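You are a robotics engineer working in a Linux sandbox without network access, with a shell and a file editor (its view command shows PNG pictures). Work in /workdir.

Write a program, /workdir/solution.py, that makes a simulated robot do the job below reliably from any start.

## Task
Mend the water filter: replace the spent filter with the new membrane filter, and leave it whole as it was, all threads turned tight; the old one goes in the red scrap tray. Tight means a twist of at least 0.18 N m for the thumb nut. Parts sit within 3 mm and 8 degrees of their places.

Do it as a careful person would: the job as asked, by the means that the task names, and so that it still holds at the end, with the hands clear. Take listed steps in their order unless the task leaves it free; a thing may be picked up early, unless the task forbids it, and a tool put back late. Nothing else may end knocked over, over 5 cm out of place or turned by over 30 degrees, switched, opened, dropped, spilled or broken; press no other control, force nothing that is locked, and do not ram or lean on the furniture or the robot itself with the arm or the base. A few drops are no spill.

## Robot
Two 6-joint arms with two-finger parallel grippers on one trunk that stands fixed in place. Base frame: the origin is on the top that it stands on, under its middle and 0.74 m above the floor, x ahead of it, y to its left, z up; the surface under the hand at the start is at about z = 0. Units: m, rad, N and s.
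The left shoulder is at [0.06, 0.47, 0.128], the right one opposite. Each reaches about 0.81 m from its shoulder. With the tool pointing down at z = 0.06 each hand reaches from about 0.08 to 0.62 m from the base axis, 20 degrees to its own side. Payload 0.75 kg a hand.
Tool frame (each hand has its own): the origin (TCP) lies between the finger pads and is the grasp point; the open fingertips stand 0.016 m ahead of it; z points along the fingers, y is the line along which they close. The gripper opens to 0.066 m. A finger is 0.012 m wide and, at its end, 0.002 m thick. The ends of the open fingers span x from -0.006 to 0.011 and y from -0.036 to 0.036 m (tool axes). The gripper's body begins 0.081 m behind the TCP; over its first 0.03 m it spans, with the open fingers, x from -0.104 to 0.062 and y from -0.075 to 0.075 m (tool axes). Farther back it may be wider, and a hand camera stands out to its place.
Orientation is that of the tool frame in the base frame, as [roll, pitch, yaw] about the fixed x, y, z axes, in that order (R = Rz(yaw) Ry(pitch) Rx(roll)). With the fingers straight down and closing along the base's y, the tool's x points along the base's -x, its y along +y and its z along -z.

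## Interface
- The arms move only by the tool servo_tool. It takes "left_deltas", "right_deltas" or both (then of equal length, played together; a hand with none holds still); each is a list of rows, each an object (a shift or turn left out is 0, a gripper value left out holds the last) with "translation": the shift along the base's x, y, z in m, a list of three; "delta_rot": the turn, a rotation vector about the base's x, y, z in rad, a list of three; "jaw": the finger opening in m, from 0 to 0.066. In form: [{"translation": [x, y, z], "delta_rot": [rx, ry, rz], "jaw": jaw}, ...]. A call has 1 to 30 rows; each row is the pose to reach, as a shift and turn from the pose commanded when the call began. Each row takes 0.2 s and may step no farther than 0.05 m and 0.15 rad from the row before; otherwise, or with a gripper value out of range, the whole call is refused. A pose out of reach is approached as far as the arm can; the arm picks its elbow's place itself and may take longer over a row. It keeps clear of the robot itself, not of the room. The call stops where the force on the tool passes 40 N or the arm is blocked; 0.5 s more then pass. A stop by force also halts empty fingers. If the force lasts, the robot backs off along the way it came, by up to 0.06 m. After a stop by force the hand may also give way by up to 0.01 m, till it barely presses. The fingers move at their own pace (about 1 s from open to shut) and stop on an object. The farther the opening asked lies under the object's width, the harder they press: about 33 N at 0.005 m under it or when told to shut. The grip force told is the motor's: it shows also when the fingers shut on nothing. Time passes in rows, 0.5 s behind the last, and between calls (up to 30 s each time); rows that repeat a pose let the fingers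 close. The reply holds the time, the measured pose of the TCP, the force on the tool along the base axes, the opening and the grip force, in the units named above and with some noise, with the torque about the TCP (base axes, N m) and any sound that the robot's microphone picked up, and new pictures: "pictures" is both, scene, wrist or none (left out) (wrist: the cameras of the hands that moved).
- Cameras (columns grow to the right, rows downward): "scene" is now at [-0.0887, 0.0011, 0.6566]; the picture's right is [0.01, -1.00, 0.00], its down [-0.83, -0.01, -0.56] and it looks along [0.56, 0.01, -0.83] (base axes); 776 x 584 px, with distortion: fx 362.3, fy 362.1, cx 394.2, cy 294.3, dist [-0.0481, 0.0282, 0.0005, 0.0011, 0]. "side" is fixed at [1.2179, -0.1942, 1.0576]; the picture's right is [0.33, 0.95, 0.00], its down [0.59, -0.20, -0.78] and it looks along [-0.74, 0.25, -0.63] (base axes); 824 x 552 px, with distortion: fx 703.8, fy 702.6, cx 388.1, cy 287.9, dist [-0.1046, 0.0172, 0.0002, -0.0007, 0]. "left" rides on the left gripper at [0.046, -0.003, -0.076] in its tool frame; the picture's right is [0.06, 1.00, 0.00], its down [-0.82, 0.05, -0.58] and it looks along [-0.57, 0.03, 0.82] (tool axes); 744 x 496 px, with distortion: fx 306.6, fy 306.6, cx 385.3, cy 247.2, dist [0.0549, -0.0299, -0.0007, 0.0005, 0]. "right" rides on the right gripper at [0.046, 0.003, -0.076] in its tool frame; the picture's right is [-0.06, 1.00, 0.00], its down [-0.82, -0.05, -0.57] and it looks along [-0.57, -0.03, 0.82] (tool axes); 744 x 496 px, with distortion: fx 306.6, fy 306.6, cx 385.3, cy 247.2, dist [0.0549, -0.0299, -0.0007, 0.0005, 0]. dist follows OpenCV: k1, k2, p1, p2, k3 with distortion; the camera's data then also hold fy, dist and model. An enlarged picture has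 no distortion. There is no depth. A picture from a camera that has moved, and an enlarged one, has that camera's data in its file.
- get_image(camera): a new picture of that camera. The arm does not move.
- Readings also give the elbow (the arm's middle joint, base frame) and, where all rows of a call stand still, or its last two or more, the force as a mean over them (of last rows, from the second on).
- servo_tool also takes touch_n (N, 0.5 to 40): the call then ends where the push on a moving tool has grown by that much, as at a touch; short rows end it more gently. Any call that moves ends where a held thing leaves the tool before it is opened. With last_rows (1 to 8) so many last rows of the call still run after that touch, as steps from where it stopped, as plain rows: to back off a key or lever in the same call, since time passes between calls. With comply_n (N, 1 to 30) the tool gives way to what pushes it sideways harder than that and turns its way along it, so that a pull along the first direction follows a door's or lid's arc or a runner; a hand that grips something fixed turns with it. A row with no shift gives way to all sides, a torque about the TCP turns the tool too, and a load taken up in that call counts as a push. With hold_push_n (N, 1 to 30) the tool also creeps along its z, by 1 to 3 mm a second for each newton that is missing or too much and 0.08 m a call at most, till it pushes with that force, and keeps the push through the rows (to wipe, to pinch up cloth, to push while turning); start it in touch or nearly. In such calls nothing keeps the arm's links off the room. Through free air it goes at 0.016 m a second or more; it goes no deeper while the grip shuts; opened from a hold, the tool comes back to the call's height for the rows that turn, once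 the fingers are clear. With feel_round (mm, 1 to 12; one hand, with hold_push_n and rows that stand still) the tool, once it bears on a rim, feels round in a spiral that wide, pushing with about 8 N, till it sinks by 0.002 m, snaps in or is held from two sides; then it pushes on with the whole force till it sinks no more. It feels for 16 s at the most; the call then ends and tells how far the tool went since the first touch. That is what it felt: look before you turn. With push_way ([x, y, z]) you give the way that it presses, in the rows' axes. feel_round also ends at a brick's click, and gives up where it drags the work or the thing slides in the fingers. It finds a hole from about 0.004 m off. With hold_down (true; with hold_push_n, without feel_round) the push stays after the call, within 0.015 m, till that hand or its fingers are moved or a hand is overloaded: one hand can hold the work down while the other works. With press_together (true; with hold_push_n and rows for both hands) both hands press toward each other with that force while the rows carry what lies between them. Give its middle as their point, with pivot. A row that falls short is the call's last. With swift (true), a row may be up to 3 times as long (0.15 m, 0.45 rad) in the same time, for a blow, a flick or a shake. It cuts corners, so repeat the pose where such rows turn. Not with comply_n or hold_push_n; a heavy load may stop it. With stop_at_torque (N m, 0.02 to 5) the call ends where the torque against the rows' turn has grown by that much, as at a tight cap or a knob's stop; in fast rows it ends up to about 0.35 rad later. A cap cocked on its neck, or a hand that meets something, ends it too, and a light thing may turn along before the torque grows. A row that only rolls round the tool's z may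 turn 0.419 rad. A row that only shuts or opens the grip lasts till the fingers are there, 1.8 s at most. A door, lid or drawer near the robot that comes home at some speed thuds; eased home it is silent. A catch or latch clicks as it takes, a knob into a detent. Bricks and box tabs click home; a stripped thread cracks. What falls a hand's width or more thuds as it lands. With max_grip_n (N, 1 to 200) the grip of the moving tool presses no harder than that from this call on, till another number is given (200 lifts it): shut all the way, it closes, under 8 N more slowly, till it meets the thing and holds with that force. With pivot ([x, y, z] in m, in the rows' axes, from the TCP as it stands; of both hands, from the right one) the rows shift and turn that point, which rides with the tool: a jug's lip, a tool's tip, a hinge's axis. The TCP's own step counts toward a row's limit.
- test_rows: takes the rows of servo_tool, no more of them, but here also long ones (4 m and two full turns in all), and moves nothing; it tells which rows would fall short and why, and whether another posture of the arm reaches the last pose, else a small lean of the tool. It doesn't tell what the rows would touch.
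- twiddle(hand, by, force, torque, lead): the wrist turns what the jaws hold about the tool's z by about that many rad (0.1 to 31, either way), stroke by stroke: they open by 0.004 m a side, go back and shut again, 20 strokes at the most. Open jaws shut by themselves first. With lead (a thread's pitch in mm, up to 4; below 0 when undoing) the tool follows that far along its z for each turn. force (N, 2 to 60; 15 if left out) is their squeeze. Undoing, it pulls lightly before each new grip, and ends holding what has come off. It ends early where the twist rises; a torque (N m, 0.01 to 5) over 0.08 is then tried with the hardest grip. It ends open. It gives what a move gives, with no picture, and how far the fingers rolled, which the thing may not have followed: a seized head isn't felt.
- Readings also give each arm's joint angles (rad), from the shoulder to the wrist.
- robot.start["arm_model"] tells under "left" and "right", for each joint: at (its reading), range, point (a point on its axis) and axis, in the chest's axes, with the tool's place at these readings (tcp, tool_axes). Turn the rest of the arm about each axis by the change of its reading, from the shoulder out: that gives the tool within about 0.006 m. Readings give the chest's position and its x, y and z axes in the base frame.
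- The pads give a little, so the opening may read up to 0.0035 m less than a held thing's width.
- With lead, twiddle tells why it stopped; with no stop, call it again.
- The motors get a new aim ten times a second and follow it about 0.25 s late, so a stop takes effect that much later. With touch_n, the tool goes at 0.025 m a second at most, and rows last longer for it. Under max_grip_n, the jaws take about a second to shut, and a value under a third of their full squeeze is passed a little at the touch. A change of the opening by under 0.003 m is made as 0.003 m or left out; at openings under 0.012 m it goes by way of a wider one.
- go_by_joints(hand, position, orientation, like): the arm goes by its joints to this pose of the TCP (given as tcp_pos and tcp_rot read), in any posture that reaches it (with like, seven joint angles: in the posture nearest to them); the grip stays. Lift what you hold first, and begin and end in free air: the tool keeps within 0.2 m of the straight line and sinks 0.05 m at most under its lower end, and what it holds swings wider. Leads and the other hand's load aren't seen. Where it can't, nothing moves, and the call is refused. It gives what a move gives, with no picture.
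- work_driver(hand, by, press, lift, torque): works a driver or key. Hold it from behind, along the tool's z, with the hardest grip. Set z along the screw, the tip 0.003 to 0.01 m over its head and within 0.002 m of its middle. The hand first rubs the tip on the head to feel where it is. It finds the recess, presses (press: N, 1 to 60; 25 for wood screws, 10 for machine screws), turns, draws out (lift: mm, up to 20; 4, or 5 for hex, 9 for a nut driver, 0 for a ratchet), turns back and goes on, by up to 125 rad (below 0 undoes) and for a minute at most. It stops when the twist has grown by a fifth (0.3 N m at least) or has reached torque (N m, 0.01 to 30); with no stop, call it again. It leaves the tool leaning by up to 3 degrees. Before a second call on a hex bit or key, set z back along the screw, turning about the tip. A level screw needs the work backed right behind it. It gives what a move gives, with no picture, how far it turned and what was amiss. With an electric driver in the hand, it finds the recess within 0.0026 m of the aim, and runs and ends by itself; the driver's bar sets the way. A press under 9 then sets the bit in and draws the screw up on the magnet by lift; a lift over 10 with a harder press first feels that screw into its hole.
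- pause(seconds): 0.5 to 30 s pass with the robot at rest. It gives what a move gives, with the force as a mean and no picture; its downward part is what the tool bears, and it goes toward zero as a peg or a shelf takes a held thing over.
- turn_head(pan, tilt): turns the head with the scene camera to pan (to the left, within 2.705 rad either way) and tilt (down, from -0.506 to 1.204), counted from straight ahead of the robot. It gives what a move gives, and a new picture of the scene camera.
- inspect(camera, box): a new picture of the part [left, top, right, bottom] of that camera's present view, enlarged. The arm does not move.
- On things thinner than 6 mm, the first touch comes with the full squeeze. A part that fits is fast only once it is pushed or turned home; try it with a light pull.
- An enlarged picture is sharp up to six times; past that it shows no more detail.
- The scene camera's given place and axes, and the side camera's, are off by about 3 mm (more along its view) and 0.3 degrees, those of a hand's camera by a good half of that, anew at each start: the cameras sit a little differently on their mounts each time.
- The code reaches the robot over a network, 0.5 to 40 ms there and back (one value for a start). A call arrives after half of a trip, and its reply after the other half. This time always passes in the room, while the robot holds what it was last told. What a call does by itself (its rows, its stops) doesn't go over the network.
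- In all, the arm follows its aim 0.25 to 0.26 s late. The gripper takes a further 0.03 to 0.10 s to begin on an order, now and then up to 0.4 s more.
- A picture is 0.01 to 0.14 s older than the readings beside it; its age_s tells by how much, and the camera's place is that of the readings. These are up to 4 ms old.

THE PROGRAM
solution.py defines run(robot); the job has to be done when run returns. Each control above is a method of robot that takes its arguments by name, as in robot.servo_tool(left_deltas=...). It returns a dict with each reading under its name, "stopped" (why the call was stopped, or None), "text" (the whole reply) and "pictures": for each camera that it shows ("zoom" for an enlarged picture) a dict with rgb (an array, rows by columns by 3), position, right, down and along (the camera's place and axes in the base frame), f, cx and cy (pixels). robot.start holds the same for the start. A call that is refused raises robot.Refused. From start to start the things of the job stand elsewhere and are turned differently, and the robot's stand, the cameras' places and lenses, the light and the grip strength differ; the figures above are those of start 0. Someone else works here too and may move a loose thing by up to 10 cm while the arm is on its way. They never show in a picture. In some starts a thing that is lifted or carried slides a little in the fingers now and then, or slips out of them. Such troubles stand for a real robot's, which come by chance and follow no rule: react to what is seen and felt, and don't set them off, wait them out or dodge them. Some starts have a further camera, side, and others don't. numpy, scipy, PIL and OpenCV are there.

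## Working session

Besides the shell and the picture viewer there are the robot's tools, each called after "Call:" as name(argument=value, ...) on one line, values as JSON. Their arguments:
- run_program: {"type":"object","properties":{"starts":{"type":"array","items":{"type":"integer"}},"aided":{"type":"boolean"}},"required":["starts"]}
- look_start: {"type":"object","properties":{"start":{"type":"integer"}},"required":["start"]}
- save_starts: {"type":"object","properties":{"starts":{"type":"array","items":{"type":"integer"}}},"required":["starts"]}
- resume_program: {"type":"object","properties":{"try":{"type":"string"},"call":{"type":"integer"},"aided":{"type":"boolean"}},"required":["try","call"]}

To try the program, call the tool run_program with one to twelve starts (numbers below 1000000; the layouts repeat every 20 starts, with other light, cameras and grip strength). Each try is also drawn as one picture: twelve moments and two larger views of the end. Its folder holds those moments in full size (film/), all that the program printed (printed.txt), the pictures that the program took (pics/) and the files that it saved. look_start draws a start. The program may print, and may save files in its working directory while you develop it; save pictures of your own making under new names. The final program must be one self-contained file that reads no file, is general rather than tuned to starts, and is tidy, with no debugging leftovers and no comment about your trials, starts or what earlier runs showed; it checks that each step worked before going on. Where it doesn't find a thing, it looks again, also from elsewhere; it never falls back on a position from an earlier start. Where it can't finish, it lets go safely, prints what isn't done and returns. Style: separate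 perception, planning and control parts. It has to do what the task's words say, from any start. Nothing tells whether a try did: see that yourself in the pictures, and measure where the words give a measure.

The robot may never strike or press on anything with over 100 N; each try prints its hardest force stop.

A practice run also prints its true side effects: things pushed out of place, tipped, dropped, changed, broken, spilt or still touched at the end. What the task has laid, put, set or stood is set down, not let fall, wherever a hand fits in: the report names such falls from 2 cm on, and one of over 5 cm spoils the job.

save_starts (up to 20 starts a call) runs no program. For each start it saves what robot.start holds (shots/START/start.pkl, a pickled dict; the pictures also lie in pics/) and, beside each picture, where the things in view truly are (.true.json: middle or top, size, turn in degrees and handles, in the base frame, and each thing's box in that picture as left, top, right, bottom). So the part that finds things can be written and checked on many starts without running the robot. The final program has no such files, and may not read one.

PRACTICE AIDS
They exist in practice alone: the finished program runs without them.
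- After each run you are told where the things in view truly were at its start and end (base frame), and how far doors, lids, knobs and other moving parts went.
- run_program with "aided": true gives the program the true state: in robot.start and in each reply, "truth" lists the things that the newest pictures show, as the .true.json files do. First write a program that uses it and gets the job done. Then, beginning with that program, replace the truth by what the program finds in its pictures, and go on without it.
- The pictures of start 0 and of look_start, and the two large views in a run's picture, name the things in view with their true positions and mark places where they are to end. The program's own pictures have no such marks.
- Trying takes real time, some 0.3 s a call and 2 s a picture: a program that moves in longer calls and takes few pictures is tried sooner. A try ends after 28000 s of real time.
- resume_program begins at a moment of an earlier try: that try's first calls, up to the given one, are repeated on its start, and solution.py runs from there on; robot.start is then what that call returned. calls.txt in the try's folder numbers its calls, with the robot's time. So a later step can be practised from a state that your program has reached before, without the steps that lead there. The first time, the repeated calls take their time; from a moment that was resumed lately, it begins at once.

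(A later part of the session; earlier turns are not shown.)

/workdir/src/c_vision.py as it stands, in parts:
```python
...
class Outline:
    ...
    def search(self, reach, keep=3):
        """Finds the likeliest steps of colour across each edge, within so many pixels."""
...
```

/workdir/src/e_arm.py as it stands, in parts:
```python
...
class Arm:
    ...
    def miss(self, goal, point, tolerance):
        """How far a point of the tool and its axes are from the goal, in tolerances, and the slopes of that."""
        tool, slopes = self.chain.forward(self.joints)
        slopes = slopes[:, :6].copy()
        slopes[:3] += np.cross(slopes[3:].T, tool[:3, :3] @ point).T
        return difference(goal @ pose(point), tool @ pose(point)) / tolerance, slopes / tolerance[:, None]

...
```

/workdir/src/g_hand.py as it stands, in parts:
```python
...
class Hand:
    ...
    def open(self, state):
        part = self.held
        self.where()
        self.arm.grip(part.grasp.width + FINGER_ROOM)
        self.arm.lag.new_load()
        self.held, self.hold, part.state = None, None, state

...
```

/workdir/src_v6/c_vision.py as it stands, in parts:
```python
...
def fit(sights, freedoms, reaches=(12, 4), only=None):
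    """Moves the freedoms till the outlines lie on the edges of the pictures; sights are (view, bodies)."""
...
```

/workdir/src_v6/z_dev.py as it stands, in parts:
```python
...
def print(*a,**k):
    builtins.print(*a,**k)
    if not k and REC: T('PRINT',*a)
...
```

```bash
cd /workdir && awk '/===== 11/,/===== 12/' runs/014_start70/trace.txt | cut -c1-210 | head -64
```

```text
#490 t700 ===== 11 put the left thumb nut on
#492 t711 r go [-78.2 -366.9 299.3] miss [-0.1 0.9 0.7][0.2 0.1 -0.0] q [ 0.49 -0.45  1.77  0.    1.87  0.52] lean 0
#493 t714 l go [31.6 408.4 65.2] miss [-0.3 0.7 0.3][0.1 0.1 -0.3] q [ 0.26 -0.01  2.17 -0.09  1.01  0.23] lean 0
#494 t714 l look False 0.27/53 corr [0.0 0.0 0.0][0.0 0.0 0.0] | left thumb nut err[-0.0 1.6 -0.5] z0.0 tilt 0.0/0 0.85/53;
#495 t716 l move [31.4 409.2 37.1] miss [-0.7 0.2 -0.1][0.2 0.1 -0.1]
#496 t716 l look False 0.27/59 corr [0.0 0.0 0.0][0.0 0.0 0.0] | left thumb nut err[0.7 1.6 -0.5] z0.0 tilt 0.0/0 0.73/59;
#496 t716 l settle [-0.0 0.2 -0.1][0.2 0.1 -0.1] -> [-0.0 0.2 -0.1][0.2 0.1 -0.1]
#497 t718 l move [31.3 409.1 21.2] miss [0.1 0.2 -0.7][-0.0 -0.0 0.1]
#497 t718 l settle [0.1 0.2 -0.7][-0.0 -0.0 0.1] -> [0.1 0.2 -0.7][-0.0 -0.0 0.1]
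#499 t720 l grip (0,) moved [-0.5 -0.5 -0.1][-0.2 0.1 -0.0] w 0.0281
#500 t722 l move [30.1 407.5 65.5] miss [0.6 1.1 0.7][0.2 -0.2 0.1]
#501 t722 l look False 0.00/0 corr [0.0 0.0 0.0][0.0 0.0 0.0] | left thumb nut err[1.3 0.8 -0.0] z44.5 tilt 0.5/0 0.80/56; hold [-0.2 0.1 -0.2][-0.0 0.3 -0.0]
#502 t728 l go [1.6 149.9 221.3] miss [-0.3 0.0 0.7][-0.1 0.0 0.2] q [ 0.92  0.23  1.31 -0.09  1.63  0.87] lean 0
#503 t728 l look True 0.76/571 corr [-0.3 -0.2 -0.2][0.0 -0.1 0.1] | left thumb nut err[0.7 0.1 -1.5] z200.0 tilt 0.2/1 0.76/51; hold [-0.3 0.1 -0.0][-0.0 0.6 -0.0]
#504 t730 l move [-0.6 150.4 201.1] miss [0.8 0.0 0.0][0.3 -0.0 0.0]
#505 t730 l look True 0.70/486 corr [0.1 -0.3 -0.1][0.1 -0.1 0.0] | left thumb nut err[1.0 -0.5 -1.8] z179.7 tilt 0.7/1 0.81/56; hold [-0.4 0.1 0.1][0.0 0.9 -0.0]
#507 t732 l settle [0.6 0.5 0.3][0.2 -0.3 0.0] -> [0.4 0.0 -0.1][0.1 -0.1 0.0]
#508 t733 l push -3.0 moved [0.6 -0.7 -4.0][0.4 0.4 0.0] [0.3 149.8 197.4] F [-1.4, 2.1, 1.6] w 0.0281
#509 t734 l push -3.0 moved [0.3 -0.0 -2.1][0.3 0.2 0.1] [0.7 149.8 195.3] F [-2.1, 3.9, 4.1] w 0.0281
#510 t735 l push -3.0 moved [0.1 0.1 -0.1][0.0 -0.1 -0.0] [0.8 149.9 195.2] F [0.0, 1.8, 6.7] w 0.0281
#511 t736 l push -4.5 moved [0.4 0.0 -0.3][0.1 -0.0 0.0] [1.2 149.9 194.8] F [-5.4, 7.9, 5.6] w 0.0281
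#511 t736    MISSED [0.6 0.1 8.5][0.2 0.3 0.0]
#512 t737 l move [-0.2 150.4 200.1] miss [-0.1 0.1 1.2][-0.0 -0.2 0.0]
#513 t737 l look True 0.71/485 corr [-0.1 -0.1 -0.1][0.0 -0.0 0.0] | left thumb nut err[1.3 -0.2 -2.0] z178.5 tilt 0.5/1 0.77/51; hold [-0.4 0.1 0.3][0.0 1.3 -0.0]
#513 t737 l settle [0.0 0.2 1.5][-0.0 -0.5 0.0] -> [0.0 0.2 1.5][-0.0 -0.5 0.0]
#514 t739 l push -3.0 moved [0.4 -0.5 -3.5][0.3 0.4 0.0] [0.1 149.8 196.5] F [-2.0, 3.0, 1.2] w 0.0281
#515 t740 l push -3.0 moved [-0.1 -0.0 -1.0][0.1 0.0 0.0] [0.0 149.7 195.5] F [-2.4, 4.4, 5.0] w 0.0281
#516 t741 l push -3.0 moved [0.7 -0.2 -0.3][-0.0 -0.1 0.1] [0.7 149.6 195.2] F [-2.8, 3.1, 5.7] w 0.0281
#517 t742 l push -4.5 moved [0.4 0.2 -0.4][-0.0 0.1 -0.0] [1.1 149.8 194.8] F [-4.7, 7.9, 6.1] w 0.0281
#517 t742    MISSED [0.6 -0.2 8.3][0.0 0.6 0.0]
#518 t743 l move [-0.7 150.0 200.2] miss [-0.1 0.6 1.3][-0.2 0.0 -0.0]
#519 t743 l look True 0.68/445 corr [-0.0 -0.2 -0.0][0.0 -0.0 0.0] | left thumb nut err[1.2 -0.6 -1.8] z178.7 tilt 0.4/2 0.70/47; hold [-0.5 0.1 0.3][0.0 1.3 -0.0]
#520 t744 l settle [-0.3 0.6 1.3][-0.2 -0.0 -0.0] -> [0.2 0.2 0.6][-0.2 -0.0 -0.0]
#521 t745 l push -3.0 moved [-0.3 -0.0 -2.6][0.3 0.4 0.1] [-1.3 150.3 198.3] F [-0.2, 1.1, 3.7] w 0.0281
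#522 t746 l push -3.0 moved [0.3 -0.4 -2.2][0.3 0.2 -0.1] [-1.0 149.9 196.1] F [-3.1, 5.3, 4.1] w 0.0281
#523 t747 l push -3.0 moved [0.1 -0.1 0.0][-0.1 -0.0 -0.0] [-0.9 149.8 196.1] F [0.9, -2.1, 12.7] w 0.0281
#524 t748 l push -4.5 moved [0.1 -0.1 0.0][0.0 0.0 -0.0] [-0.8 149.7 196.1] F [-5.5, 7.7, 5.9] w 0.0281
#524 t748    MISSED [-1.2 -0.1 9.6][0.3 0.3 -0.0]
#525 t750 l move [-0.8 150.7 200.5] miss [0.3 0.3 1.0][-0.0 -0.2 -0.1]
#526 t750 l look True 0.68/470 corr [-0.2 0.1 -0.1][0.0 -0.0 0.0] | left thumb nut err[0.7 0.3 -1.6] z178.9 tilt 0.4/2 0.69/48; hold [-0.5 0.2 0.3][0.0 1.5 -0.0]
#528 t752 l settle [0.6 0.2 1.1][-0.1 -0.4 0.0] -> [0.1 -0.5 0.6][-0.2 -0.2 -0.0]
#529 t753 l push -3.0 moved [0.4 -0.5 -3.5][0.4 0.3 0.0] [-0.2 150.9 197.4] F [-2.3, 3.5, 0.4] w 0.0281
#530 t754 l push -3.0 moved [0.5 -0.2 -1.8][0.2 0.2 0.0] [0.3 150.7 195.6] F [-2.2, 4.3, 2.4] w 0.0281
#531 t755 l push -3.0 moved [0.1 -0.1 -0.1][-0.0 -0.0 -0.0] [0.5 150.7 195.5] F [0.0, 1.4, 6.5] w 0.0281
#532 t756 l push -4.5 moved [0.4 -0.2 -0.4][0.0 -0.0 0.0] [0.9 150.4 195.2] F [-4.5, 6.8, 5.3] w 0.0281
#532 t756    MISSED [0.5 0.7 8.6][0.3 0.3 -0.0]
#533 t757 l move [-1.1 148.4 200.4] miss [0.3 1.0 1.1][-0.1 -0.0 -0.1]
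#534 t757 l look True 0.69/460 corr [-0.1 -0.1 0.2][0.0 -0.1 -0.0] | left thumb nut err[0.7 -0.2 -1.3] z179.2 tilt 0.5/2 0.75/52; hold [-0.5 0.1 0.3][0.0 1.5 -0.0]
#536 t759 l settle [0.3 1.0 0.8][-0.1 0.1 -0.0] -> [0.4 0.1 -0.1][-0.3 0.1 0.0]
#537 t760 l push -3.0 moved [-0.0 -0.6 -3.2][0.2 0.4 0.0] [-1.2 148.7 198.4] F [-2.3, 2.5, 1.9] w 0.0281
#538 t761 l push -3.0 moved [0.2 -0.4 -2.2][0.2 0.2 0.0] [-1.0 148.3 196.2] F [-0.5, 1.3, 6.5] w 0.0281
#539 t762 l push -3.0 moved [0.0 0.0 0.0][-0.0 0.0 -0.0] [-0.9 148.3 196.2] F [-1.5, 1.9, 7.1] w 0.0281
#540 t764 l push -4.5 moved [0.1 -0.1 -0.0][-0.0 -0.0 -0.0] [-0.8 148.3 196.2] F [-5.9, 9.1, 5.1] w 0.0281
#540 t764    MISSED [-1.1 -1.6 9.7][0.3 0.2 0.0]
#541 t764 l move [-0.2 150.5 200.9] miss [-0.6 0.8 0.6][0.0 -0.3 -0.1]
#542 t764 l look True 0.69/474 corr [-0.0 -0.1 -0.1][0.0 -0.0 -0.0] | left thumb nut err[0.5 -0.4 -2.1] z179.4 tilt 0.4/2 0.76/52; hold [-0.5 0.0 0.3][0.0 1.5 -0.0]
#543 t766 l settle [-0.5 1.0 0.6][-0.0 -0.3 0.0] -> [-0.0 0.4 -0.1][-0.1 -0.3 0.1]
#544 t767 l push -3.0 moved [0.1 0.2 -2.7][0.4 0.4 0.0] [-0.5 151.0 198.9] F [-1.3, 1.2, 2.1] w 0.0281
#545 t768 l push -3.0 moved [0.1 -0.4 -2.8][0.3 0.3 0.1] [-0.3 150.6 196.0] F [1.0, -0.6, 7.5] w 0.0281
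#546 t769 l push -3.0 moved [0.0 0.0 0.1][-0.0 0.0 -0.0] [-0.3 150.6 196.1] F [-0.2, 1.7, 8.4] w 0.0281
#547 t770 l push -4.5 moved [0.0 0.0 0.0][-0.0 0.0 -0.0] [-0.3 150.6 196.1] F [-3.3, 3.0, 7.8] w 0.0281
#547 t770    MISSED [-0.8 0.8 9.7][0.4 0.6 0.0]
#548 t771 l move [0.1 149.9 200.6] miss [-0.4 -0.3 0.8][0.1 -0.2 -0.1]
#549 t771 l look True 0.68/450 corr [-0.0 -0.2 0.1][0.0 -0.0 0.0] | left thumb nut err[0.8 0.2 -1.3] z179.2 tilt 0.6/2 0.75/53; hold [-0.5 0.1 0.3][0.0 1.3 -0.0]
```

```bash
cd /workdir && awk '/===== 11/,/===== 13/' runs/014_start70/trace.txt | grep -v " push \| settle \| move " | cut -c1-200 | sed -n 22,80p; for r in 51 76 97; do sed -n 2,14p runs/014_start$r/trace.txt | grep " l look" | cut -c1-120; done
```

```text
#549 t771 l look True 0.68/450 corr [-0.0 -0.2 0.1][0.0 -0.0 0.0] | left thumb nut err[0.8 0.2 -1.3] z179.2 tilt 0.6/2 0.75/53; hold [-0.5 0.1 0.3][0.0 1.3 -0.0]
#554 t777    MISSED [0.6 -0.1 8.6][0.2 0.1 -0.0]
#556 t778 l look True 0.66/438 corr [-0.1 -0.0 -0.0][0.0 -0.0 0.0] | left thumb nut err[0.8 -0.3 -1.4] z179.1 tilt 0.1/2 0.69/47; hold [-0.5 0.0 0.3][0.1 1.5 -0.0]
#559 t781    MISSED [-0.5 -1.0 9.8][0.3 0.4 0.0]
#561 t782 l look True 0.69/478 corr [-0.2 0.0 0.0][0.0 -0.0 -0.0] | left thumb nut err[0.6 0.3 -1.6] z178.9 tilt 0.5/2 0.74/51; hold [-0.5 0.0 0.2][0.1 1.4 0.0]
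#565 t787    MISSED [0.4 0.9 8.9][0.0 0.1 -0.0]
#567 t788 l look True 0.68/457 corr [0.2 0.0 -0.2][0.0 -0.0 0.0] | left thumb nut err[0.6 -0.1 -2.3] z179.2 tilt 0.3/2 0.72/48; hold [-0.5 0.1 0.4][0.1 1.6 -0.0]
#573 t794    MISSED [-2.2 -0.9 9.6][0.0 0.6 -0.0]
#575 t795 l look True 0.70/478 corr [-0.2 -0.1 0.4][-0.0 -0.1 0.0] | left thumb nut err[0.9 0.3 -2.1] z179.4 tilt 0.5/2 0.75/53; hold [-0.5 0.1 0.4][0.1 1.6 -0.0]
#583 t804    MISSED [-1.3 1.5 10.1][-0.0 0.3 -0.0]
#585 t804 l look True 0.67/439 corr [-0.0 -0.1 -0.3][0.1 -0.0 0.0] | left thumb nut err[0.5 0.1 -1.2] z180.3 tilt 0.4/2 0.75/52; hold [-0.5 0.1 0.2][0.1 1.4 -0.0]
#593 t813    MISSED [-0.6 -1.3 9.7][0.5 0.1 0.0]
#595 t814 l look True 0.71/508 corr [-0.4 0.1 0.0][0.0 -0.0 0.0] | left thumb nut err[0.6 -0.2 -1.7] z178.8 tilt 0.3/2 0.74/48; hold [-0.5 0.0 0.3][0.1 1.4 -0.0]
#598 t818    MISSED [0.9 1.4 8.8][0.2 0.4 -0.0]
#600 t818 l look True 0.68/447 corr [0.1 -0.2 0.0][-0.0 -0.0 -0.0] | left thumb nut err[1.2 -0.7 -1.7] z178.8 tilt 0.3/2 0.72/49; hold [-0.5 0.0 0.2][0.1 1.4 -0.0]
#603 t822    MISSED [0.3 -0.5 8.9][0.3 0.1 -0.0]
#603 t822 PRINT While trying to put the left thumb nut on: the left thumb nut does not go in.
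#605 t824 l grip (0,) moved [-0.1 0.1 -0.0][0.1 -0.0 -0.0] w 0.0281
#606 t824 l grip (0.045399999999999996,) moved [-0.2 -0.1 -0.0][0.0 0.1 0.0] w 0.0451
#608 t829 l go [-77.3 374.0 300.6] miss [-0.6 -0.3 -0.6][-0.1 -0.2 0.4] q [ 0.54 -0.43  1.76 -0.08  1.85  0.47] lean 0
#609 t829    recovered
#610 t830 checkpoint 12
#610 t830 ===== 12 screw the left thumb nut tight
#611 t834 l go [-0.7 148.9 240.1] miss [0.6 0.4 -0.7][0.1 0.2 -0.0] q [ 0.92  0.23  1.24 -0.09  1.7   0.86] lean 0
#612 t834 l look True 0.76/659 corr [-0.1 0.2 -0.4][0.1 -0.1 0.0] | left thumb nut err[-0.9 -0.2 9.3] z173.8 tilt 0.3/0 0.29/17;
#613 t834 l look True 0.76/666 corr [-0.1 -0.0 0.0][0.0 -0.0 0.0] | left thumb nut err[-1.1 -0.2 9.2] z173.7 tilt 0.3/0 0.33/20;
#613 t834 PRINT While trying to screw the left thumb nut tight: the left thumb nut is not seen in its place.
#615 t838 l go [-77.3 373.4 300.0] miss [-0.3 0.3 0.0][0.1 -0.0 0.1] q [ 0.54 -0.44  1.76 -0.08  1.85  0.47] lean 0
#618 t838    find True fitted left thumb nut:-
#618 t838    recovered
#619 t843 l go [0.5 150.5 229.5] miss [-0.2 0.2 -0.0][0.1 0.0 -0.1] q [ 0.92  0.22  1.29 -0.08  1.66  0.86] lean 0
#620 t843 l look True 0.82/812 corr [-0.2 0.3 -0.5][0.0 -0.0 0.0] | left thumb nut err[-0.5 0.3 -0.6] z163.9 tilt 0.0/0 0.78/45;
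#622 t845 l look True 0.78/766 corr [-0.3 -0.1 0.2][0.0 -0.0 -0.1] | left thumb nut err[-0.3 0.1 -0.5] z164.0 tilt 0.0/0 0.82/66;
#625 t850 l wind -2.90 lag -7.1 Tz -0.03 twist -0.079 moved [0.1 0.1 0.3] [-0.2 150.0 184.7] w 0.0451
#626 t850 l look True 0.86/619 corr [-0.4 -0.1 -0.0][0.1 0.1 -0.1] | left thumb nut err[-0.8 0.2 0.2] z164.7 tilt 0.0/0 0.73/68;
#628 t852 l grip (0,) moved [0.3 0.2 0.0][0.1 -0.2 0.0] w 0.0285
#629 t853 l wind -1.74 lag 5.3 Tz 0.07 twist 0.033 moved [0.4 -0.0 -0.1] [0.1 150.0 184.6] w 0.0285
#630 t855 l wind -0.58 lag 1.2 Tz 0.05 twist 0.003 moved [0.1 -0.2 -0.2] [0.2 149.8 184.4] w 0.0285
#631 t856 l wind 0.58 lag 5.7 Tz 0.0 twist 0.000 moved [0.1 0.0 -0.3] [0.2 149.8 184.1] w 0.0285
#632 t858 l wind 1.74 lag 1.4 Tz 0.07 twist 0.014 moved [-0.1 -0.0 -0.2] [0.1 149.8 183.9] w 0.0285
#633 t859 l wind 2.90 lag 7.7 Tz 0.01 twist 0.015 moved [-0.0 -0.1 -0.1] [0.1 149.7 183.7] w 0.0285
#635 t861 l grip (0.045399999999999996,) moved [0.1 0.2 -0.1][0.1 -0.1 -0.0] w 0.0455
#636 t865 l wind -2.90 lag -1.1 Tz -0.04 twist -0.054 moved [0.1 0.0 0.4] [0.2 149.9 184.0] w 0.0455
#637 t865 l look True 0.87/645 corr [-0.3 0.2 -0.1][0.0 0.1 -0.0] | left thumb nut err[-0.8 0.1 0.2] z163.7 tilt 0.0/0 0.79/76;
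#638 t866 l grip (0,) moved [-0.2 -0.1 0.1][0.1 -0.1 -0.0] w 0.0283
#639 t868 l wind -1.74 lag 5.8 Tz 0.02 twist 0.011 moved [0.4 -0.3 -0.1] [-0.0 149.8 183.9] w 0.0283
#640 t869 l wind -0.58 lag 7.1 Tz 0.03 twist 0.022 moved [0.1 -0.3 -0.3] [0.1 149.5 183.6] w 0.0283
#641 t871 l wind 0.58 lag 3.5 Tz 0.03 twist 0.004 moved [-0.2 -0.1 -0.3] [-0.1 149.5 183.3] w 0.0281
#642 t872 l wind 1.74 lag 2.4 Tz 0.02 twist -0.006 moved [0.1 0.1 -0.4] [0.1 149.5 182.9] w 0.0281
#643 t874 l wind 2.90 lag 6.6 Tz 0.07 twist 0.040 moved [0.1 0.1 -0.2] [0.2 149.6 182.7] w 0.0281
#645 t876 l grip (0.045399999999999996,) moved [0.1 -0.5 -0.1][-0.0 -0.1 -0.1] w 0.0451
#646 t880 l wind -2.90 lag -3.3 Tz -0.02 twist -0.055 moved [0.5 0.6 0.7] [0.9 149.8 183.2] w 0.0451
#647 t880 l look True 0.89/657 corr [-0.5 0.2 0.0][0.0 0.1 -0.1] | left thumb nut err[-0.6 0.1 0.3] z162.8 tilt 0.0/0 0.78/72;
#649 t882 l grip (0,) moved [-0.5 -0.4 0.1][0.0 -0.0 -0.1] w 0.0281
#650 t883 l wind -1.74 lag 4.2 Tz 0.03 twist 0.008 moved [-0.1 0.2 -0.2] [-0.3 149.8 183.1] w 0.0281
#651 t885 l wind -0.58 lag 2.0 Tz 0.02 twist -0.008 moved [0.1 0.1 -0.3] [-0.1 149.9 182.8] w 0.0281
#652 t886 l wind 0.58 lag 1.0 Tz 0.02 twist -0.013 moved [0.2 -0.3 -0.3] [0.1 149.6 182.5] w 0.0281
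#653 t888 l wind 1.74 lag 4.0 Tz 0.03 twist 0.007 moved [0.3 -0.1 -0.4] [0.4 149.6 182.1] w 0.0281
#654 t889 l wind 2.90 lag 8.1 Tz 0.04 twist 0.032 moved [0.0 -0.2 -0.0] [0.4 149.4 182.1] w 0.0281
#2 t0 l look False 0.00/0 corr [0.0 0.0 0.0][0.0 0.0 0.0] |
#7 t10 l look False 0.00/0 corr [0.0 0.0 0.0][0.0 0.0 0.0] |
#9 t17 l look True 0.86/372 corr [-1.6 0.5 0.7][-2.1 1.0 -0.5] |
#2 t0 l look False 0.00/0 corr [0.0 0.0 0.0][0.0 0.0 0.0] |
#7 t10 l look False 0.00/0 corr [0.0 0.0 0.0][0.0 0.0 0.0] |
#9 t16 l look True 0.91/275 corr [-3.4 -5.8 2.8][-0.4 2.6 -1.5] |
#2 t0 l look False 0.00/0 corr [0.0 0.0 0.0][0.0 0.0 0.0] |
#7 t9 l look False 0.00/0 corr [0.0 0.0 0.0][0.0 0.0 0.0] |
#9 t16 l look True 0.93/418 corr [-7.5 -2.3 5.0][-5.2 3.8 0.6] |
```

```bash
cd /workdir && export OMP_NUM_THREADS=1 && python3 relook.py 014_start70 494 496 503 505; python3 - <<'E'
import glob,re
import numpy as np
for r in sorted(glob.glob('/workdir/runs/01[124]_*/trace.txt')):
    step=0; out={9:[],11:[]}; miss={9:0,11:0}; fit={10:[],12:[]}
    for l in open(r):
        if '=====' in l: step=int(l.split('=====')[1].split()[0])
        m=re.search(r'thumb nut err\[([^\]]*)\] z(\S+)',l)
        if m and ' look' in l:
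            e=list(map(float,m.group(1).split()))
            if step in out and 'hold' in l and 176<float(m.group(2))<190: out[step].append(e)
            if step in fit: fit[step].append(e)
        if 'MISSED' in l and step in miss: miss[step]+=1
    s=r.split('/')[-2]
    for k in (9,11):
        if out[k] and fit[k+1]:
            a=np.median(out[k],0); b=np.median(fit[k+1],0); s+='   %s held %5.1f %5.1f %5.1f stud %5.1f %5.1f %5.1f rel %5.1f %5.1f miss %d'%('rl'[k>9],*a,*b,*(a-b)[:2],miss[k])
    print(s)
E
```

```text
494 False [0.0 0.0 0.0][0.0 0.0 0.0] [('left thumb nut', 0.8548387096774194, 53)]
496 False [0.0 0.0 0.0][0.0 0.0 0.0] [('left thumb nut', 0.7283950617283951, 59)]
503 True [-0.2 -0.1 -0.2][0.0 -0.1 0.1] [('board', 1.0, 8), ('rack', 0.9626865671641791, 129), ('scrap tray', 0.3918918918918919, 29), ('new filter', 0.8787878787878788, 29), ('clamp bar', 0.8628318584070797, 195), ('white filter', 0.6885245901639344, 42), ('blue filter', 0.6710526315789473, 51), ('spent filter', 0.6967213114754098, 85), ('green filter', 0.8333333333333334, 10), ('left stud', 0.5, 1), ('left thumb nut', 0.7910447761194029, 53)]
505 True [0.1 -0.3 -0.1][0.1 -0.1 0.0] [('board', 1.0, 21), ('rack', 0.9339622641509434, 99), ('scrap tray', 0.375, 27), ('new filter', 0.8787878787878788, 29), ('clamp bar', 0.7361963190184049, 120), ('white filter', 0.6833333333333333, 41), ('blue filter', 0.7282608695652174, 67), ('spent filter', 0.6944444444444444, 100), ('green filter', 0.8888888888888888, 8), ('left thumb nut', 0.7575757575757576, 50)]
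011_start40   r held  -0.3  -1.1  -0.6 stud  -0.1  -0.3   0.6 rel  -0.2  -0.8 miss 0   l held  -0.2  -1.0   1.3 stud   0.2  -0.9   0.5 rel  -0.4  -0.1 miss 0
011_start41   r held   1.5  -0.1  -1.2 stud   0.2   0.2   0.4 rel   1.3  -0.3 miss 0   l held  -0.4   0.3  -0.1 stud  -0.3   0.0   0.6 rel  -0.1   0.3 miss 0
011_start42   r held   1.0   0.3   1.1 stud   0.9  -0.4   0.5 rel   0.1   0.7 miss 0   l held  -1.2  -0.3   0.4 stud  -0.5  -0.3   0.6 rel  -0.7   0.0 miss 0
011_start43   r held   0.2  -0.1  -0.1 stud   0.2   0.3   0.5 rel   0.0  -0.4 miss 0   l held  -0.7   0.1   0.0 stud  -0.2   0.2   0.5 rel  -0.4  -0.1 miss 0
011_start44
011_start45   r held  -0.5   0.5   0.8 stud   0.5  -0.5   0.4 rel  -1.0   1.0 miss 0   l held  -0.1   0.0   0.3 stud   0.1  -0.1   0.5 rel  -0.2   0.1 miss 0
011_start46   r held  -1.3  -0.1   0.7 stud   0.2   0.3   0.3 rel  -1.5  -0.4 miss 0   l held   1.2   1.0  -0.9 stud   0.3   0.1   0.6 rel   0.8   0.9 miss 0
011_start47   r held  -0.1   0.5  -0.5 stud   0.0  -0.6   0.5 rel  -0.1   1.1 miss 0   l held   1.0   1.2  -0.4 stud   0.6  -0.1   0.2 rel   0.4   1.3 miss 0
011_start48   r held  -0.1   0.3   0.4 stud  -0.3  -0.2   0.3 rel   0.2   0.6 miss 1   l held  -0.1  53.0   1.5 stud  -0.2  52.8   0.7 rel   0.1   0.2 miss 0
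011_start49   r held  -0.8   0.3  -0.3 stud   0.0   0.0   0.5 rel  -0.8   0.3 miss 0   l held  -0.6  -0.2   0.2 stud  -0.2  -0.3   0.5 rel  -0.4   0.1 miss 0
011_start50   r held  -0.8   0.6   0.3 stud   0.1   0.0   0.4 rel  -0.9   0.6 miss 0   l held   0.6   0.0  -1.0 stud   0.1   0.2   0.5 rel   0.5  -0.2 miss 0
011_start57   r held   0.4   0.2   0.6 stud   0.8   0.1   0.5 rel  -0.4   0.1 miss 0   l held   0.7   0.9  -1.8 stud  -0.1   0.2   0.3 rel   0.8   0.7 miss 0
012_start52   r held  -0.2   0.8   0.5 stud   0.2  -0.2   0.4 rel  -0.5   1.1 miss 1   l held  -0.9   0.1   0.4 stud  -0.7   0.2   0.6 rel  -0.2  -0.1 miss 0
012_start53   r held   0.9  -0.4  -0.3 stud   0.0  -0.2   0.3 rel   0.9  -0.2 miss 0   l held   0.1   0.4  -0.3 stud  -0.1   0.2   0.3 rel   0.2   0.2 miss 0
012_start54   r held  -0.5  -0.1   0.4 stud  -0.3  -0.1   0.5 rel  -0.2   0.0 miss 0   l held  -0.8  -0.2   0.8 stud  -0.6   0.1   0.7 rel  -0.2  -0.3 miss 2
012_start55   r held  -0.7   0.2   0.2 stud  -0.2  -0.2   0.2 rel  -0.5   0.4 miss 0   l held  -1.3  -0.4   0.3 stud  -0.4  -0.1   0.6 rel  -0.9  -0.3 miss 0
012_start56
012_start58   r held   0.4   0.0   0.5 stud   0.0   0.1   0.5 rel   0.4  -0.1 miss 0   l held   0.0   0.3   0.8 stud  -0.2   0.1   0.5 rel   0.2   0.2 miss 0
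012_start59   r held  -0.4   0.8  -0.5 stud  -0.3  -0.3   0.4 rel  -0.1   1.1 miss 0   l held  -0.1  -0.4   1.1 stud  -0.1  -0.4   0.5 rel   0.0   0.0 miss 0
012_start60   r held   0.2  -0.5   0.2 stud  -0.1   0.2   0.5 rel   0.3  -0.7 miss 0   l held  -0.5  -0.4   0.8 stud  -0.1   0.3   0.6 rel  -0.4  -0.7 miss 0
012_start64   r held  -0.8   0.2   0.5 stud  -0.2   0.0   0.6 rel  -0.6   0.2 miss 0   l held  -0.3  -0.5   0.5 stud  -0.1   0.0   0.7 rel  -0.2  -0.5 miss 0
012_start67   r held   0.4   0.2   0.6 stud   0.2  -0.1   0.5 rel   0.2   0.3 miss 0   l held  -1.6  -0.3   1.3 stud  -0.4  -0.1   0.8 rel  -1.2  -0.2 miss 0
012_start68   r held  -0.8  -0.7   0.1 stud  -0.7  -0.3   0.4 rel  -0.1  -0.4 miss 0   l held  -0.7  -0.4   0.5 stud   0.1  -0.2   0.7 rel  -0.8  -0.2 miss 0
012_start77   r held  -0.4   0.0   0.3 stud  -0.5  -0.4   0.5 rel   0.1   0.4 miss 0   l held   1.5   0.0  -1.8 stud  -0.3  -0.5   0.5 rel   1.8   0.5 miss 0
014_start51   r held   0.4  -0.1   0.5 stud   0.6   0.4   0.7 rel  -0.2  -0.5 miss 0   l held  -0.9   0.1  -0.2 stud  -0.4   0.0   0.5 rel  -0.5   0.1 miss 9
014_start61   r held   0.2  -0.5   0.1 stud   0.4   0.0   0.3 rel  -0.2  -0.5 miss 0   l held  -0.1  -0.4  -0.4 stud  -0.6   0.3   0.5 rel   0.5  -0.7 miss 0
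014_start62   r held  -0.1  -0.3   0.6 stud  -0.1   0.0   0.4 rel   0.0  -0.3 miss 0   l held  -0.7  -0.4   0.5 stud   0.1  -0.4   0.8 rel  -0.8   0.0 miss 0
014_start63   r held  -0.5   0.7   0.1 stud  -0.4   0.0   0.6 rel  -0.1   0.7 miss 0   l held   0.3   0.3   0.4 stud   0.3   0.2   0.6 rel   0.0   0.1 miss 0
014_start65   r held  -0.5   0.4   0.6 stud   0.0   0.0   0.3 rel  -0.5   0.4 miss 0   l held  -0.5  -0.2   0.8 stud  -0.1  -0.3   0.5 rel  -0.4   0.1 miss 0
014_start66   r held   1.0  -0.8  -0.1 stud   0.8  -0.7   0.3 rel   0.2  -0.1 miss 0   l held   0.5  -0.2  -1.4 stud  -0.7  -0.1   0.7 rel   1.2  -0.1 miss 0
014_start69
014_start70   r held  -0.1   0.6   1.0 stud   0.5   0.2   0.6 rel  -0.6   0.4 miss 0   l held   0.8  -0.2  -1.7 stud  -0.6  -0.1   0.3 rel   1.4  -0.1 miss 14
014_start73   r held  -0.6   0.5   0.4 stud  -0.8  -0.2   0.4 rel   0.2   0.7 miss 1   l held   0.6   0.3   0.4 stud   0.3  -0.3   0.6 rel   0.3   0.6 miss 0
014_start74   r held  -0.2   0.0  -0.4 stud  -0.2   0.1   0.4 rel   0.0  -0.1 miss 0   l held  -0.2  -0.8   0.5 stud  -0.3  -0.5   0.6 rel   0.1  -0.3 miss 0
014_start76   r held  -0.7   0.3   0.4 stud  -0.5   0.0   0.5 rel  -0.2   0.3 miss 1   l held   0.1  -0.2   1.0 stud   0.8  -0.1   0.5 rel  -0.7  -0.1 miss 0
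014_start97   r held   1.4  -0.2   0.1 stud   1.0   0.2   0.3 rel   0.4  -0.4 miss 0   l held   0.2   0.0  -1.7 stud  -1.6   0.1   0.2 rel   1.8  -0.1 miss 6
```

View /workdir/v/relook.png

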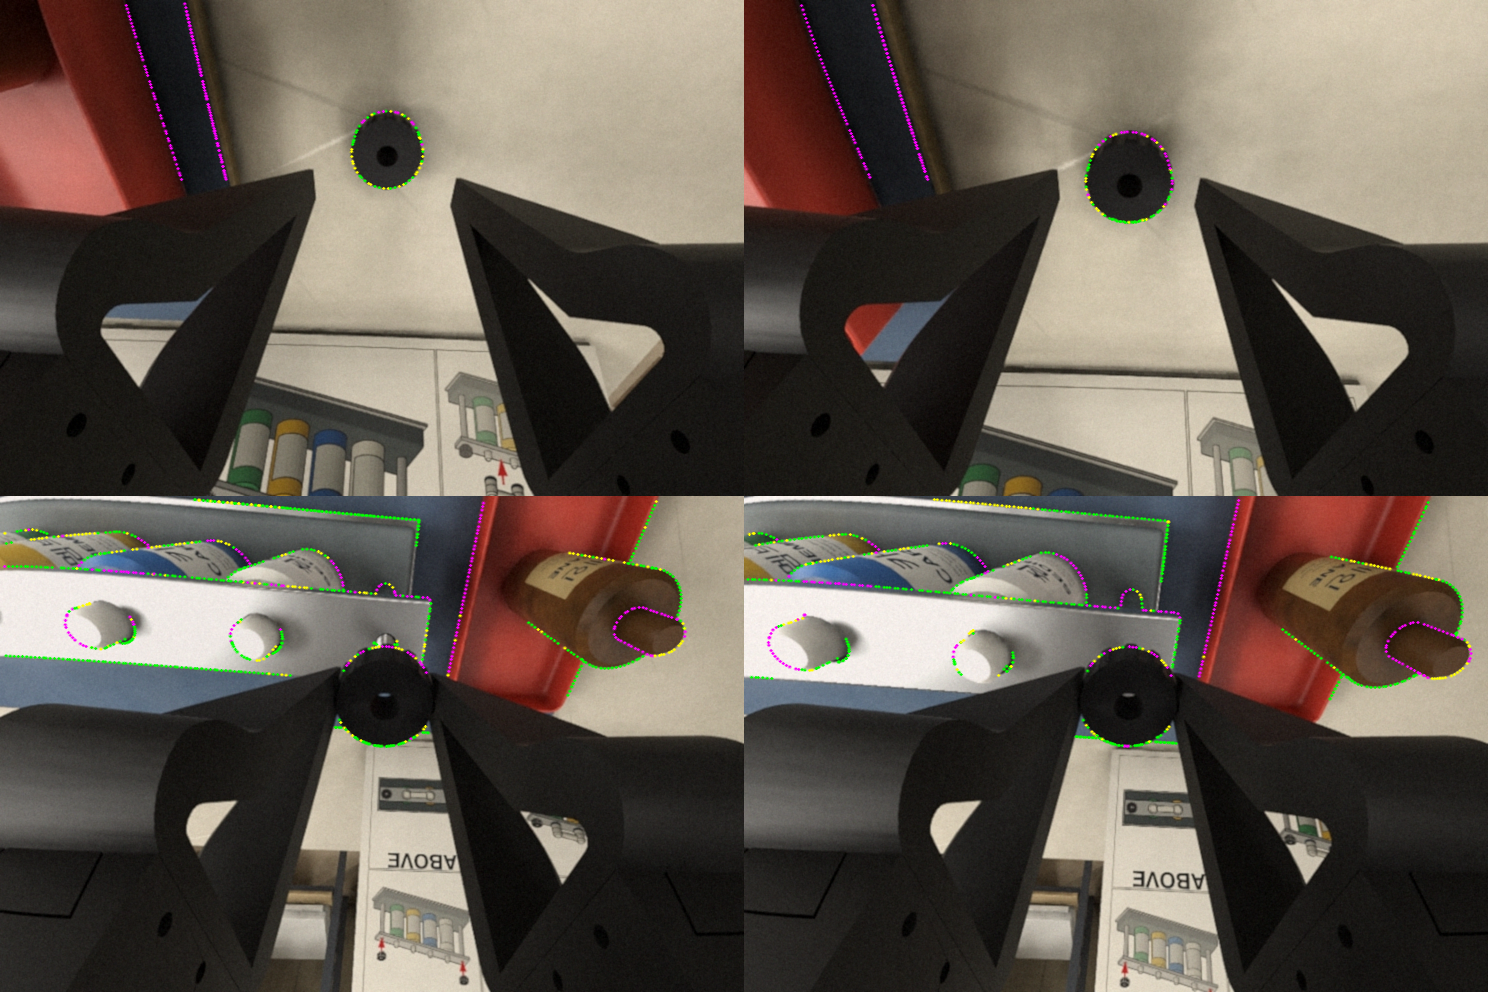

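```bash
cd /workdir && for r in 014_start51 012_start77 014_start97; do echo $r; awk '/===== 11/,/===== 12/' runs/$r/trace.txt | cut -c1-200 | sed -n 13,44p | grep -v settle; done; diff <(sed -n '/def feel_in/,/def push_home/p' runs/012_start77/solution.py) <(sed -n '/def feel_in/,/def push_home/p' src/g_hand.py); diff <(sed -n '/def press/,/def draw_out/p' runs/012_start77/solution.py) <(sed -n '/def press/,/def draw_out/p' src/g_hand.py)
```

```text
014_start51
#530 t754 l move [107.9 417.5 37.9] miss [-0.3 0.4 -0.6][0.0 -0.1 0.1]
#531 t754 l look False 0.36/78 corr [0.0 0.0 0.0][0.0 0.0 0.0] | left thumb nut err[0.1 0.1 -0.5] z0.0 tilt 0.0/0 0.79/68;
#532 t756 l move [108.6 419.8 21.0] miss [-0.4 -1.5 -0.2][0.1 0.0 -0.1]
#536 t759 l grip (0,) moved [-0.4 1.3 0.1][0.1 0.3 -0.0] w 0.0284
#537 t761 l move [108.1 419.9 66.0] miss [-0.5 -0.5 0.2][0.2 -0.1 0.3]
#538 t761 l look False 0.05/7 corr [0.0 0.0 0.0][0.0 0.0 0.0] | left thumb nut err[-0.4 0.7 -0.6] z44.9 tilt 0.6/0 0.65/45; hold [0.1 0.1 -0.1][0.1 0.5 -0.0]
#539 t767 l go [-1.6 150.1 222.7] miss [0.6 -0.2 -0.5][0.2 0.1 -0.2] q [ 1.1   0.03  1.57 -0.19  1.46  1.08] lean 10
#540 t767 l look True 0.80/684 corr [-0.3 0.6 0.2][-0.2 -0.1 -0.1] | left thumb nut err[-0.1 0.4 -0.9] z201.6 tilt 0.5/1 0.61/41; hold [0.1 0.1 -0.1][0.0 1.0 -0.0]
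#541 t768 l move [-0.9 150.6 201.8] miss [-0.2 -0.1 -0.6][-0.1 -0.2 -0.0]
#542 t768 l look True 0.75/594 corr [-0.0 -0.3 -0.2][-0.1 -0.0 -0.1] | left thumb nut err[-0.1 0.5 -0.9] z180.6 tilt 0.6/1 0.64/41; hold [0.4 0.1 -0.3][0.1 1.2 -0.0]
#543 t770 l push -3.0 moved [-0.9 -1.4 -3.6][0.2 0.6 -0.1] [-1.9 148.9 198.0] F [-0.3, 0.1, 2.7] w 0.0281
#544 t771 l push -3.0 moved [-0.2 -0.3 -1.7][0.2 0.2 0.0] [-2.1 148.6 196.2] F [-2.3, 5.1, 5.0] w 0.0281
#545 t772 l push -3.0 moved [0.0 -0.1 0.0][-0.1 0.1 0.1] [-2.1 148.4 196.3] F [-1.7, 5.0, 8.2] w 0.0281
#546 t773 l push -4.5 moved [0.0 -0.1 0.0][0.0 0.0 0.0] [-2.1 148.3 196.3] F [-3.9, 9.3, 5.8] w 0.0281
#546 t773    MISSED [-2.0 -1.6 10.3][-0.2 1.1 0.0]
#547 t774 l move [0.0 149.5 198.7] miss [-0.8 1.0 2.3][-0.3 -0.3 -0.0]
#548 t774 l look True 0.71/565 corr [0.1 0.1 -0.1][-0.0 0.0 -0.0] | left thumb nut err[-0.0 -0.1 -0.8] z177.7 tilt 0.6/1 0.67/44; hold [0.5 0.1 -0.5][0.2 1.8 -0.0]
#552 t778 l push -3.0 moved [-1.3 -1.3 -4.2][0.3 0.8 0.1] [-1.4 149.3 197.6] F [-2.3, 4.6, 0.6] w 0.0281
#553 t779 l push -3.0 moved [0.1 -0.4 -1.4][0.1 0.2 0.0] [-1.3 148.9 196.2] F [-3.4, 8.2, 1.6] w 0.0281
#554 t780 l push -3.0 moved [-0.1 -0.1 0.0][0.0 0.1 0.1] [-1.4 148.8 196.3] F [-3.5, 8.1, 1.9] w 0.0281
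#555 t781 l push -4.5 moved [0.0 -0.1 0.0][0.1 0.1 0.0] [-1.4 148.6 196.3] F [-3.5, 8.8, 5.0] w 0.0281
#555 t781    MISSED [-1.5 -1.2 10.5][0.0 1.5 -0.0]
#556 t782 l move [-1.7 150.4 202.8] miss [0.9 0.2 -2.0][0.0 -0.3 -0.1]
#557 t782 l look True 0.74/611 corr [-0.1 0.0 0.3][-0.1 -0.0 -0.1] | left thumb nut err[-0.2 0.4 -1.1] z182.4 tilt 0.7/2 0.69/43; hold [0.8 0.0 -0.8][0.1 2.1 -0.0]
#560 t785 l push -3.0 moved [-1.1 -0.8 -2.9][0.2 0.6 0.1] [-2.1 149.8 198.3] F [-0.4, -0.5, 4.4] w 0.0281
#561 t786 l push -3.0 moved [-0.8 -0.6 -2.1][0.1 0.4 0.0] [-2.9 149.1 196.3] F [0.7, -0.7, 6.9] w 0.0281
#562 t788 l push -3.0 moved [0.0 -0.0 0.0][-0.1 0.1 0.0] [-2.9 149.1 196.3] F [-3.1, 4.2, 6.5] w 0.0281
012_start77
#527 t749 l go [4.8 150.9 221.0] miss [-2.0 -0.9 -0.3][0.0 0.1 -0.1] q [ 0.94  0.21  1.33 -0.12  1.59  0.95] lean 0
#528 t749 l look True 0.82/591 corr [-0.7 0.1 -0.1][-0.0 -0.2 0.1] | left thumb nut err[0.9 -0.5 -1.4] z201.1 tilt 0.1/1 0.78/53; hold [-0.5 0.2 -0.1][-0.0 0.6 0.0]
#529 t751 l move [2.4 150.3 198.5] miss [-0.8 0.1 1.3][-0.2 -0.3 0.1]
#530 t751 l look True 0.80/598 corr [-0.2 -0.0 -0.0][0.0 -0.0 -0.0] | left thumb nut err[1.5 -0.0 -1.8] z178.7 tilt 0.2/1 0.78/51; hold [-0.5 0.1 -0.1][-0.0 0.8 0.0]
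#532 t753 l push -3.0 moved [0.8 -0.6 -3.4][0.3 0.3 0.0] [2.4 149.9 196.4] F [-0.1 -0.2  3.5] w 0.0282
#533 t754 l push -3.0 moved [0.5 -0.5 -3.5][0.4 0.3 0.0] [3.0 149.4 192.9] F [-5.5  8.9 -0.6] w 0.0282
#534 t755 l push -3.0 moved [0.6 -0.3 -4.2][0.5 0.3 -0.1] [3.6 149.1 188.7] F [-4.6  7.3 -0.4] w 0.0282
#535 t755 l look True 0.79/575 corr [-0.2 0.1 -0.1][0.0 0.0 -0.0] | left thumb nut err[1.5 0.2 -1.6] z168.9 tilt 1.3/1 0.79/52; hold [-0.5 0.2 -0.1][-0.1 1.0 0.0]
#536 t757 l push -3.0 moved [0.4 0.3 -3.5][0.5 0.3 0.0] [3.9 149.4 185.1] F [-3.6  6.6  2.5] w 0.0282
#537 t758 l push -3.0 moved [0.4 0.3 -2.3][0.4 0.3 0.0] [4.3 149.6 182.9] F [-4.   7.3  4. ] w 0.0282
#538 t759 l push -3.0 moved [0.0 -0.0 0.0][0.0 0.0 -0.0] [4.3 149.6 182.9] F [-1.9  0.7 10. ] w 0.0282
#539 t760 l push -4.5 moved [0.1 0.1 -0.1][-0.1 0.1 0.1] [4.4 149.7 182.8] F [-1.7  3.  10.8] w 0.0282
#540 t760 l look True 0.83/595 corr [-0.4 0.0 -0.1][0.0 -0.1 -0.1] | left thumb nut err[0.8 -0.0 -1.4] z163.1 tilt 2.5/0 0.82/58; hold [-0.4 0.2 -0.1][-0.1 1.2 0.0]
#542 t762 l grip (0.045399999999999996,) moved [-0.2 -0.1 -1.2][-0.1 -0.1 -0.1] w 0.0451
#543 t763 l move [4.1 148.2 227.5] miss [-0.5 0.0 -0.9][0.1 0.1 0.0]
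#544 t763 l look True 0.85/721 corr [0.0 0.2 -0.2][-0.1 0.0 0.1] | left thumb nut err[-0.1 0.0 0.3] z164.8 tilt 0.0/0 0.66/38;
#545 t765 checkpoint 12
#545 t765 ===== 12 screw the left thumb nut tight
014_start97
#515 t756 l go [1.2 149.4 221.1] miss [-0.8 0.6 0.7][0.1 -0.2 0.1] q [ 0.95  0.22  1.32 -0.12  1.59  0.96] lean 0
#516 t756 l look True 0.78/587 corr [-0.4 0.3 -0.4][-0.0 -0.2 0.1] | left thumb nut err[0.3 0.4 -1.9] z199.6 tilt 0.5/0 0.80/55; hold [-0.2 0.1 0.4][-0.0 0.7 -0.0]
#517 t757 l move [-0.6 150.9 200.8] miss [-0.6 -0.5 0.3][-0.1 -0.2 -0.1]
#518 t757 l look True 0.77/539 corr [0.1 -0.4 0.4][-0.0 -0.0 -0.0] | left thumb nut err[0.6 0.7 -1.6] z179.9 tilt 0.4/1 0.80/51; hold [-0.2 0.2 0.6][-0.1 1.1 -0.0]
#526 t765 l push -3.0 moved [0.5 -0.8 -2.9][0.2 0.1 0.0] [-0.9 149.9 198.6] F [0.4, -0.2, 3.4] w 0.0281
#527 t766 l push -3.0 moved [0.2 -0.4 -3.3][0.3 0.4 0.0] [-0.7 149.5 195.3] F [-0.9, 2.8, 2.0] w 0.0281
#528 t767 l push -3.0 moved [0.3 0.0 -0.3][0.1 -0.0 0.0] [-0.4 149.5 194.9] F [-1.4, 4.0, 4.8] w 0.0281
#529 t768 l push -4.5 moved [0.4 0.0 -0.6][0.0 -0.1 0.0] [0.1 149.5 194.3] F [-3.6, 8.5, 4.3] w 0.0281
#529 t768    MISSED [0.7 -0.2 8.0][0.4 0.8 -0.0]
#530 t770 l move [-1.6 151.1 202.9] miss [-0.1 -0.6 -1.5][0.2 0.0 -0.1]
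#531 t770 l look True 0.74/517 corr [-0.3 -0.1 0.2][0.0 -0.1 0.0] | left thumb nut err[0.2 -0.1 -1.7] z181.8 tilt 0.8/2 0.62/40; hold [-0.2 0.2 0.5][-0.1 1.1 -0.0]
#534 t773 l push -3.0 moved [0.1 -0.2 -2.7][0.3 0.2 0.0] [-1.9 150.2 199.0] F [1.5, -2.5, 5.5] w 0.0281
#535 t774 l push -3.0 moved [0.1 -0.3 -2.6][0.2 0.2 -0.0] [-1.7 149.9 196.4] F [1.5, -0.9, 4.3] w 0.0281
#536 t775 l push -3.0 moved [0.2 0.2 -0.8][0.1 0.0 -0.0] [-1.5 150.1 195.6] F [-0.7, 2.0, 5.9] w 0.0281
#537 t776 l push -3.0 moved [0.5 0.0 -0.4][0.0 0.0 0.1] [-1.0 150.1 195.2] F [-1.0, 2.6, 6.1] w 0.0281
#538 t777 l push -4.5 moved [0.6 -0.1 -0.8][-0.0 0.0 0.0] [-0.4 150.0 194.4] F [-3.4, 3.6, 8.8] w 0.0281
#538 t777    MISSED [0.5 0.2 8.1][0.0 0.3 0.0]
#539 t778 l move [-1.1 150.8 203.4] miss [-0.9 -0.3 -2.1][-0.1 0.1 0.0]
#540 t778 l look True 0.75/522 corr [-0.1 0.0 -0.4][0.0 -0.1 0.0] | left thumb nut err[-0.1 -0.2 -1.7] z181.8 tilt 0.8/2 0.66/42; hold [-0.3 0.1 0.4][-0.1 0.8 -0.0]
#542 t780 l push -3.0 moved [0.4 -0.2 -4.1][0.5 0.3 0.1] [-1.3 150.3 196.8] F [-1.2, 1.4, 2.4] w 0.0281
#543 t782 l push -3.0 moved [0.6 -0.4 -1.8][0.1 0.2 0.0] [-0.7 149.9 195.0] F [-0.7, 1.3, 5.4] w 0.0281
#544 t783 l push -3.0 moved [0.4 0.2 -0.5][0.1 0.0 -0.0] [-0.3 150.1 194.5] F [-4.8, 5.1, 4.0] w 0.0281
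#545 t784 l push -4.5 moved [0.5 -0.3 -0.6][0.1 -0.1 0.1] [0.2 149.9 193.9] F [-1.0, 2.4, 9.3] w 0.0281
#545 t784    MISSED [1.1 0.2 7.7][0.6 0.1 -0.0]
#546 t785 l move [-2.5 150.3 201.4] miss [0.5 0.2 -0.3][-0.0 0.2 -0.0]
#547 t785 l look True 0.74/523 corr [-0.0 -0.0 0.5][0.0 0.0 0.0] | left thumb nut err[0.4 0.0 -1.9] z180.6 tilt 0.5/2 0.80/55; hold [-0.3 0.2 0.7][-0.1 1.1 -0.0]
#548 t786 l push -3.0 moved [0.1 -0.4 -3.4][0.3 0.3 0.0] [-2.3 149.8 198.6] F [-1.2, 1.2, 2.1] w 0.0281
#549 t787 l push -3.0 moved [0.1 -0.3 -2.4][0.3 0.2 0.0] [-2.2 149.5 196.2] F [-0.3, 0.3, 7.6] w 0.0281
```

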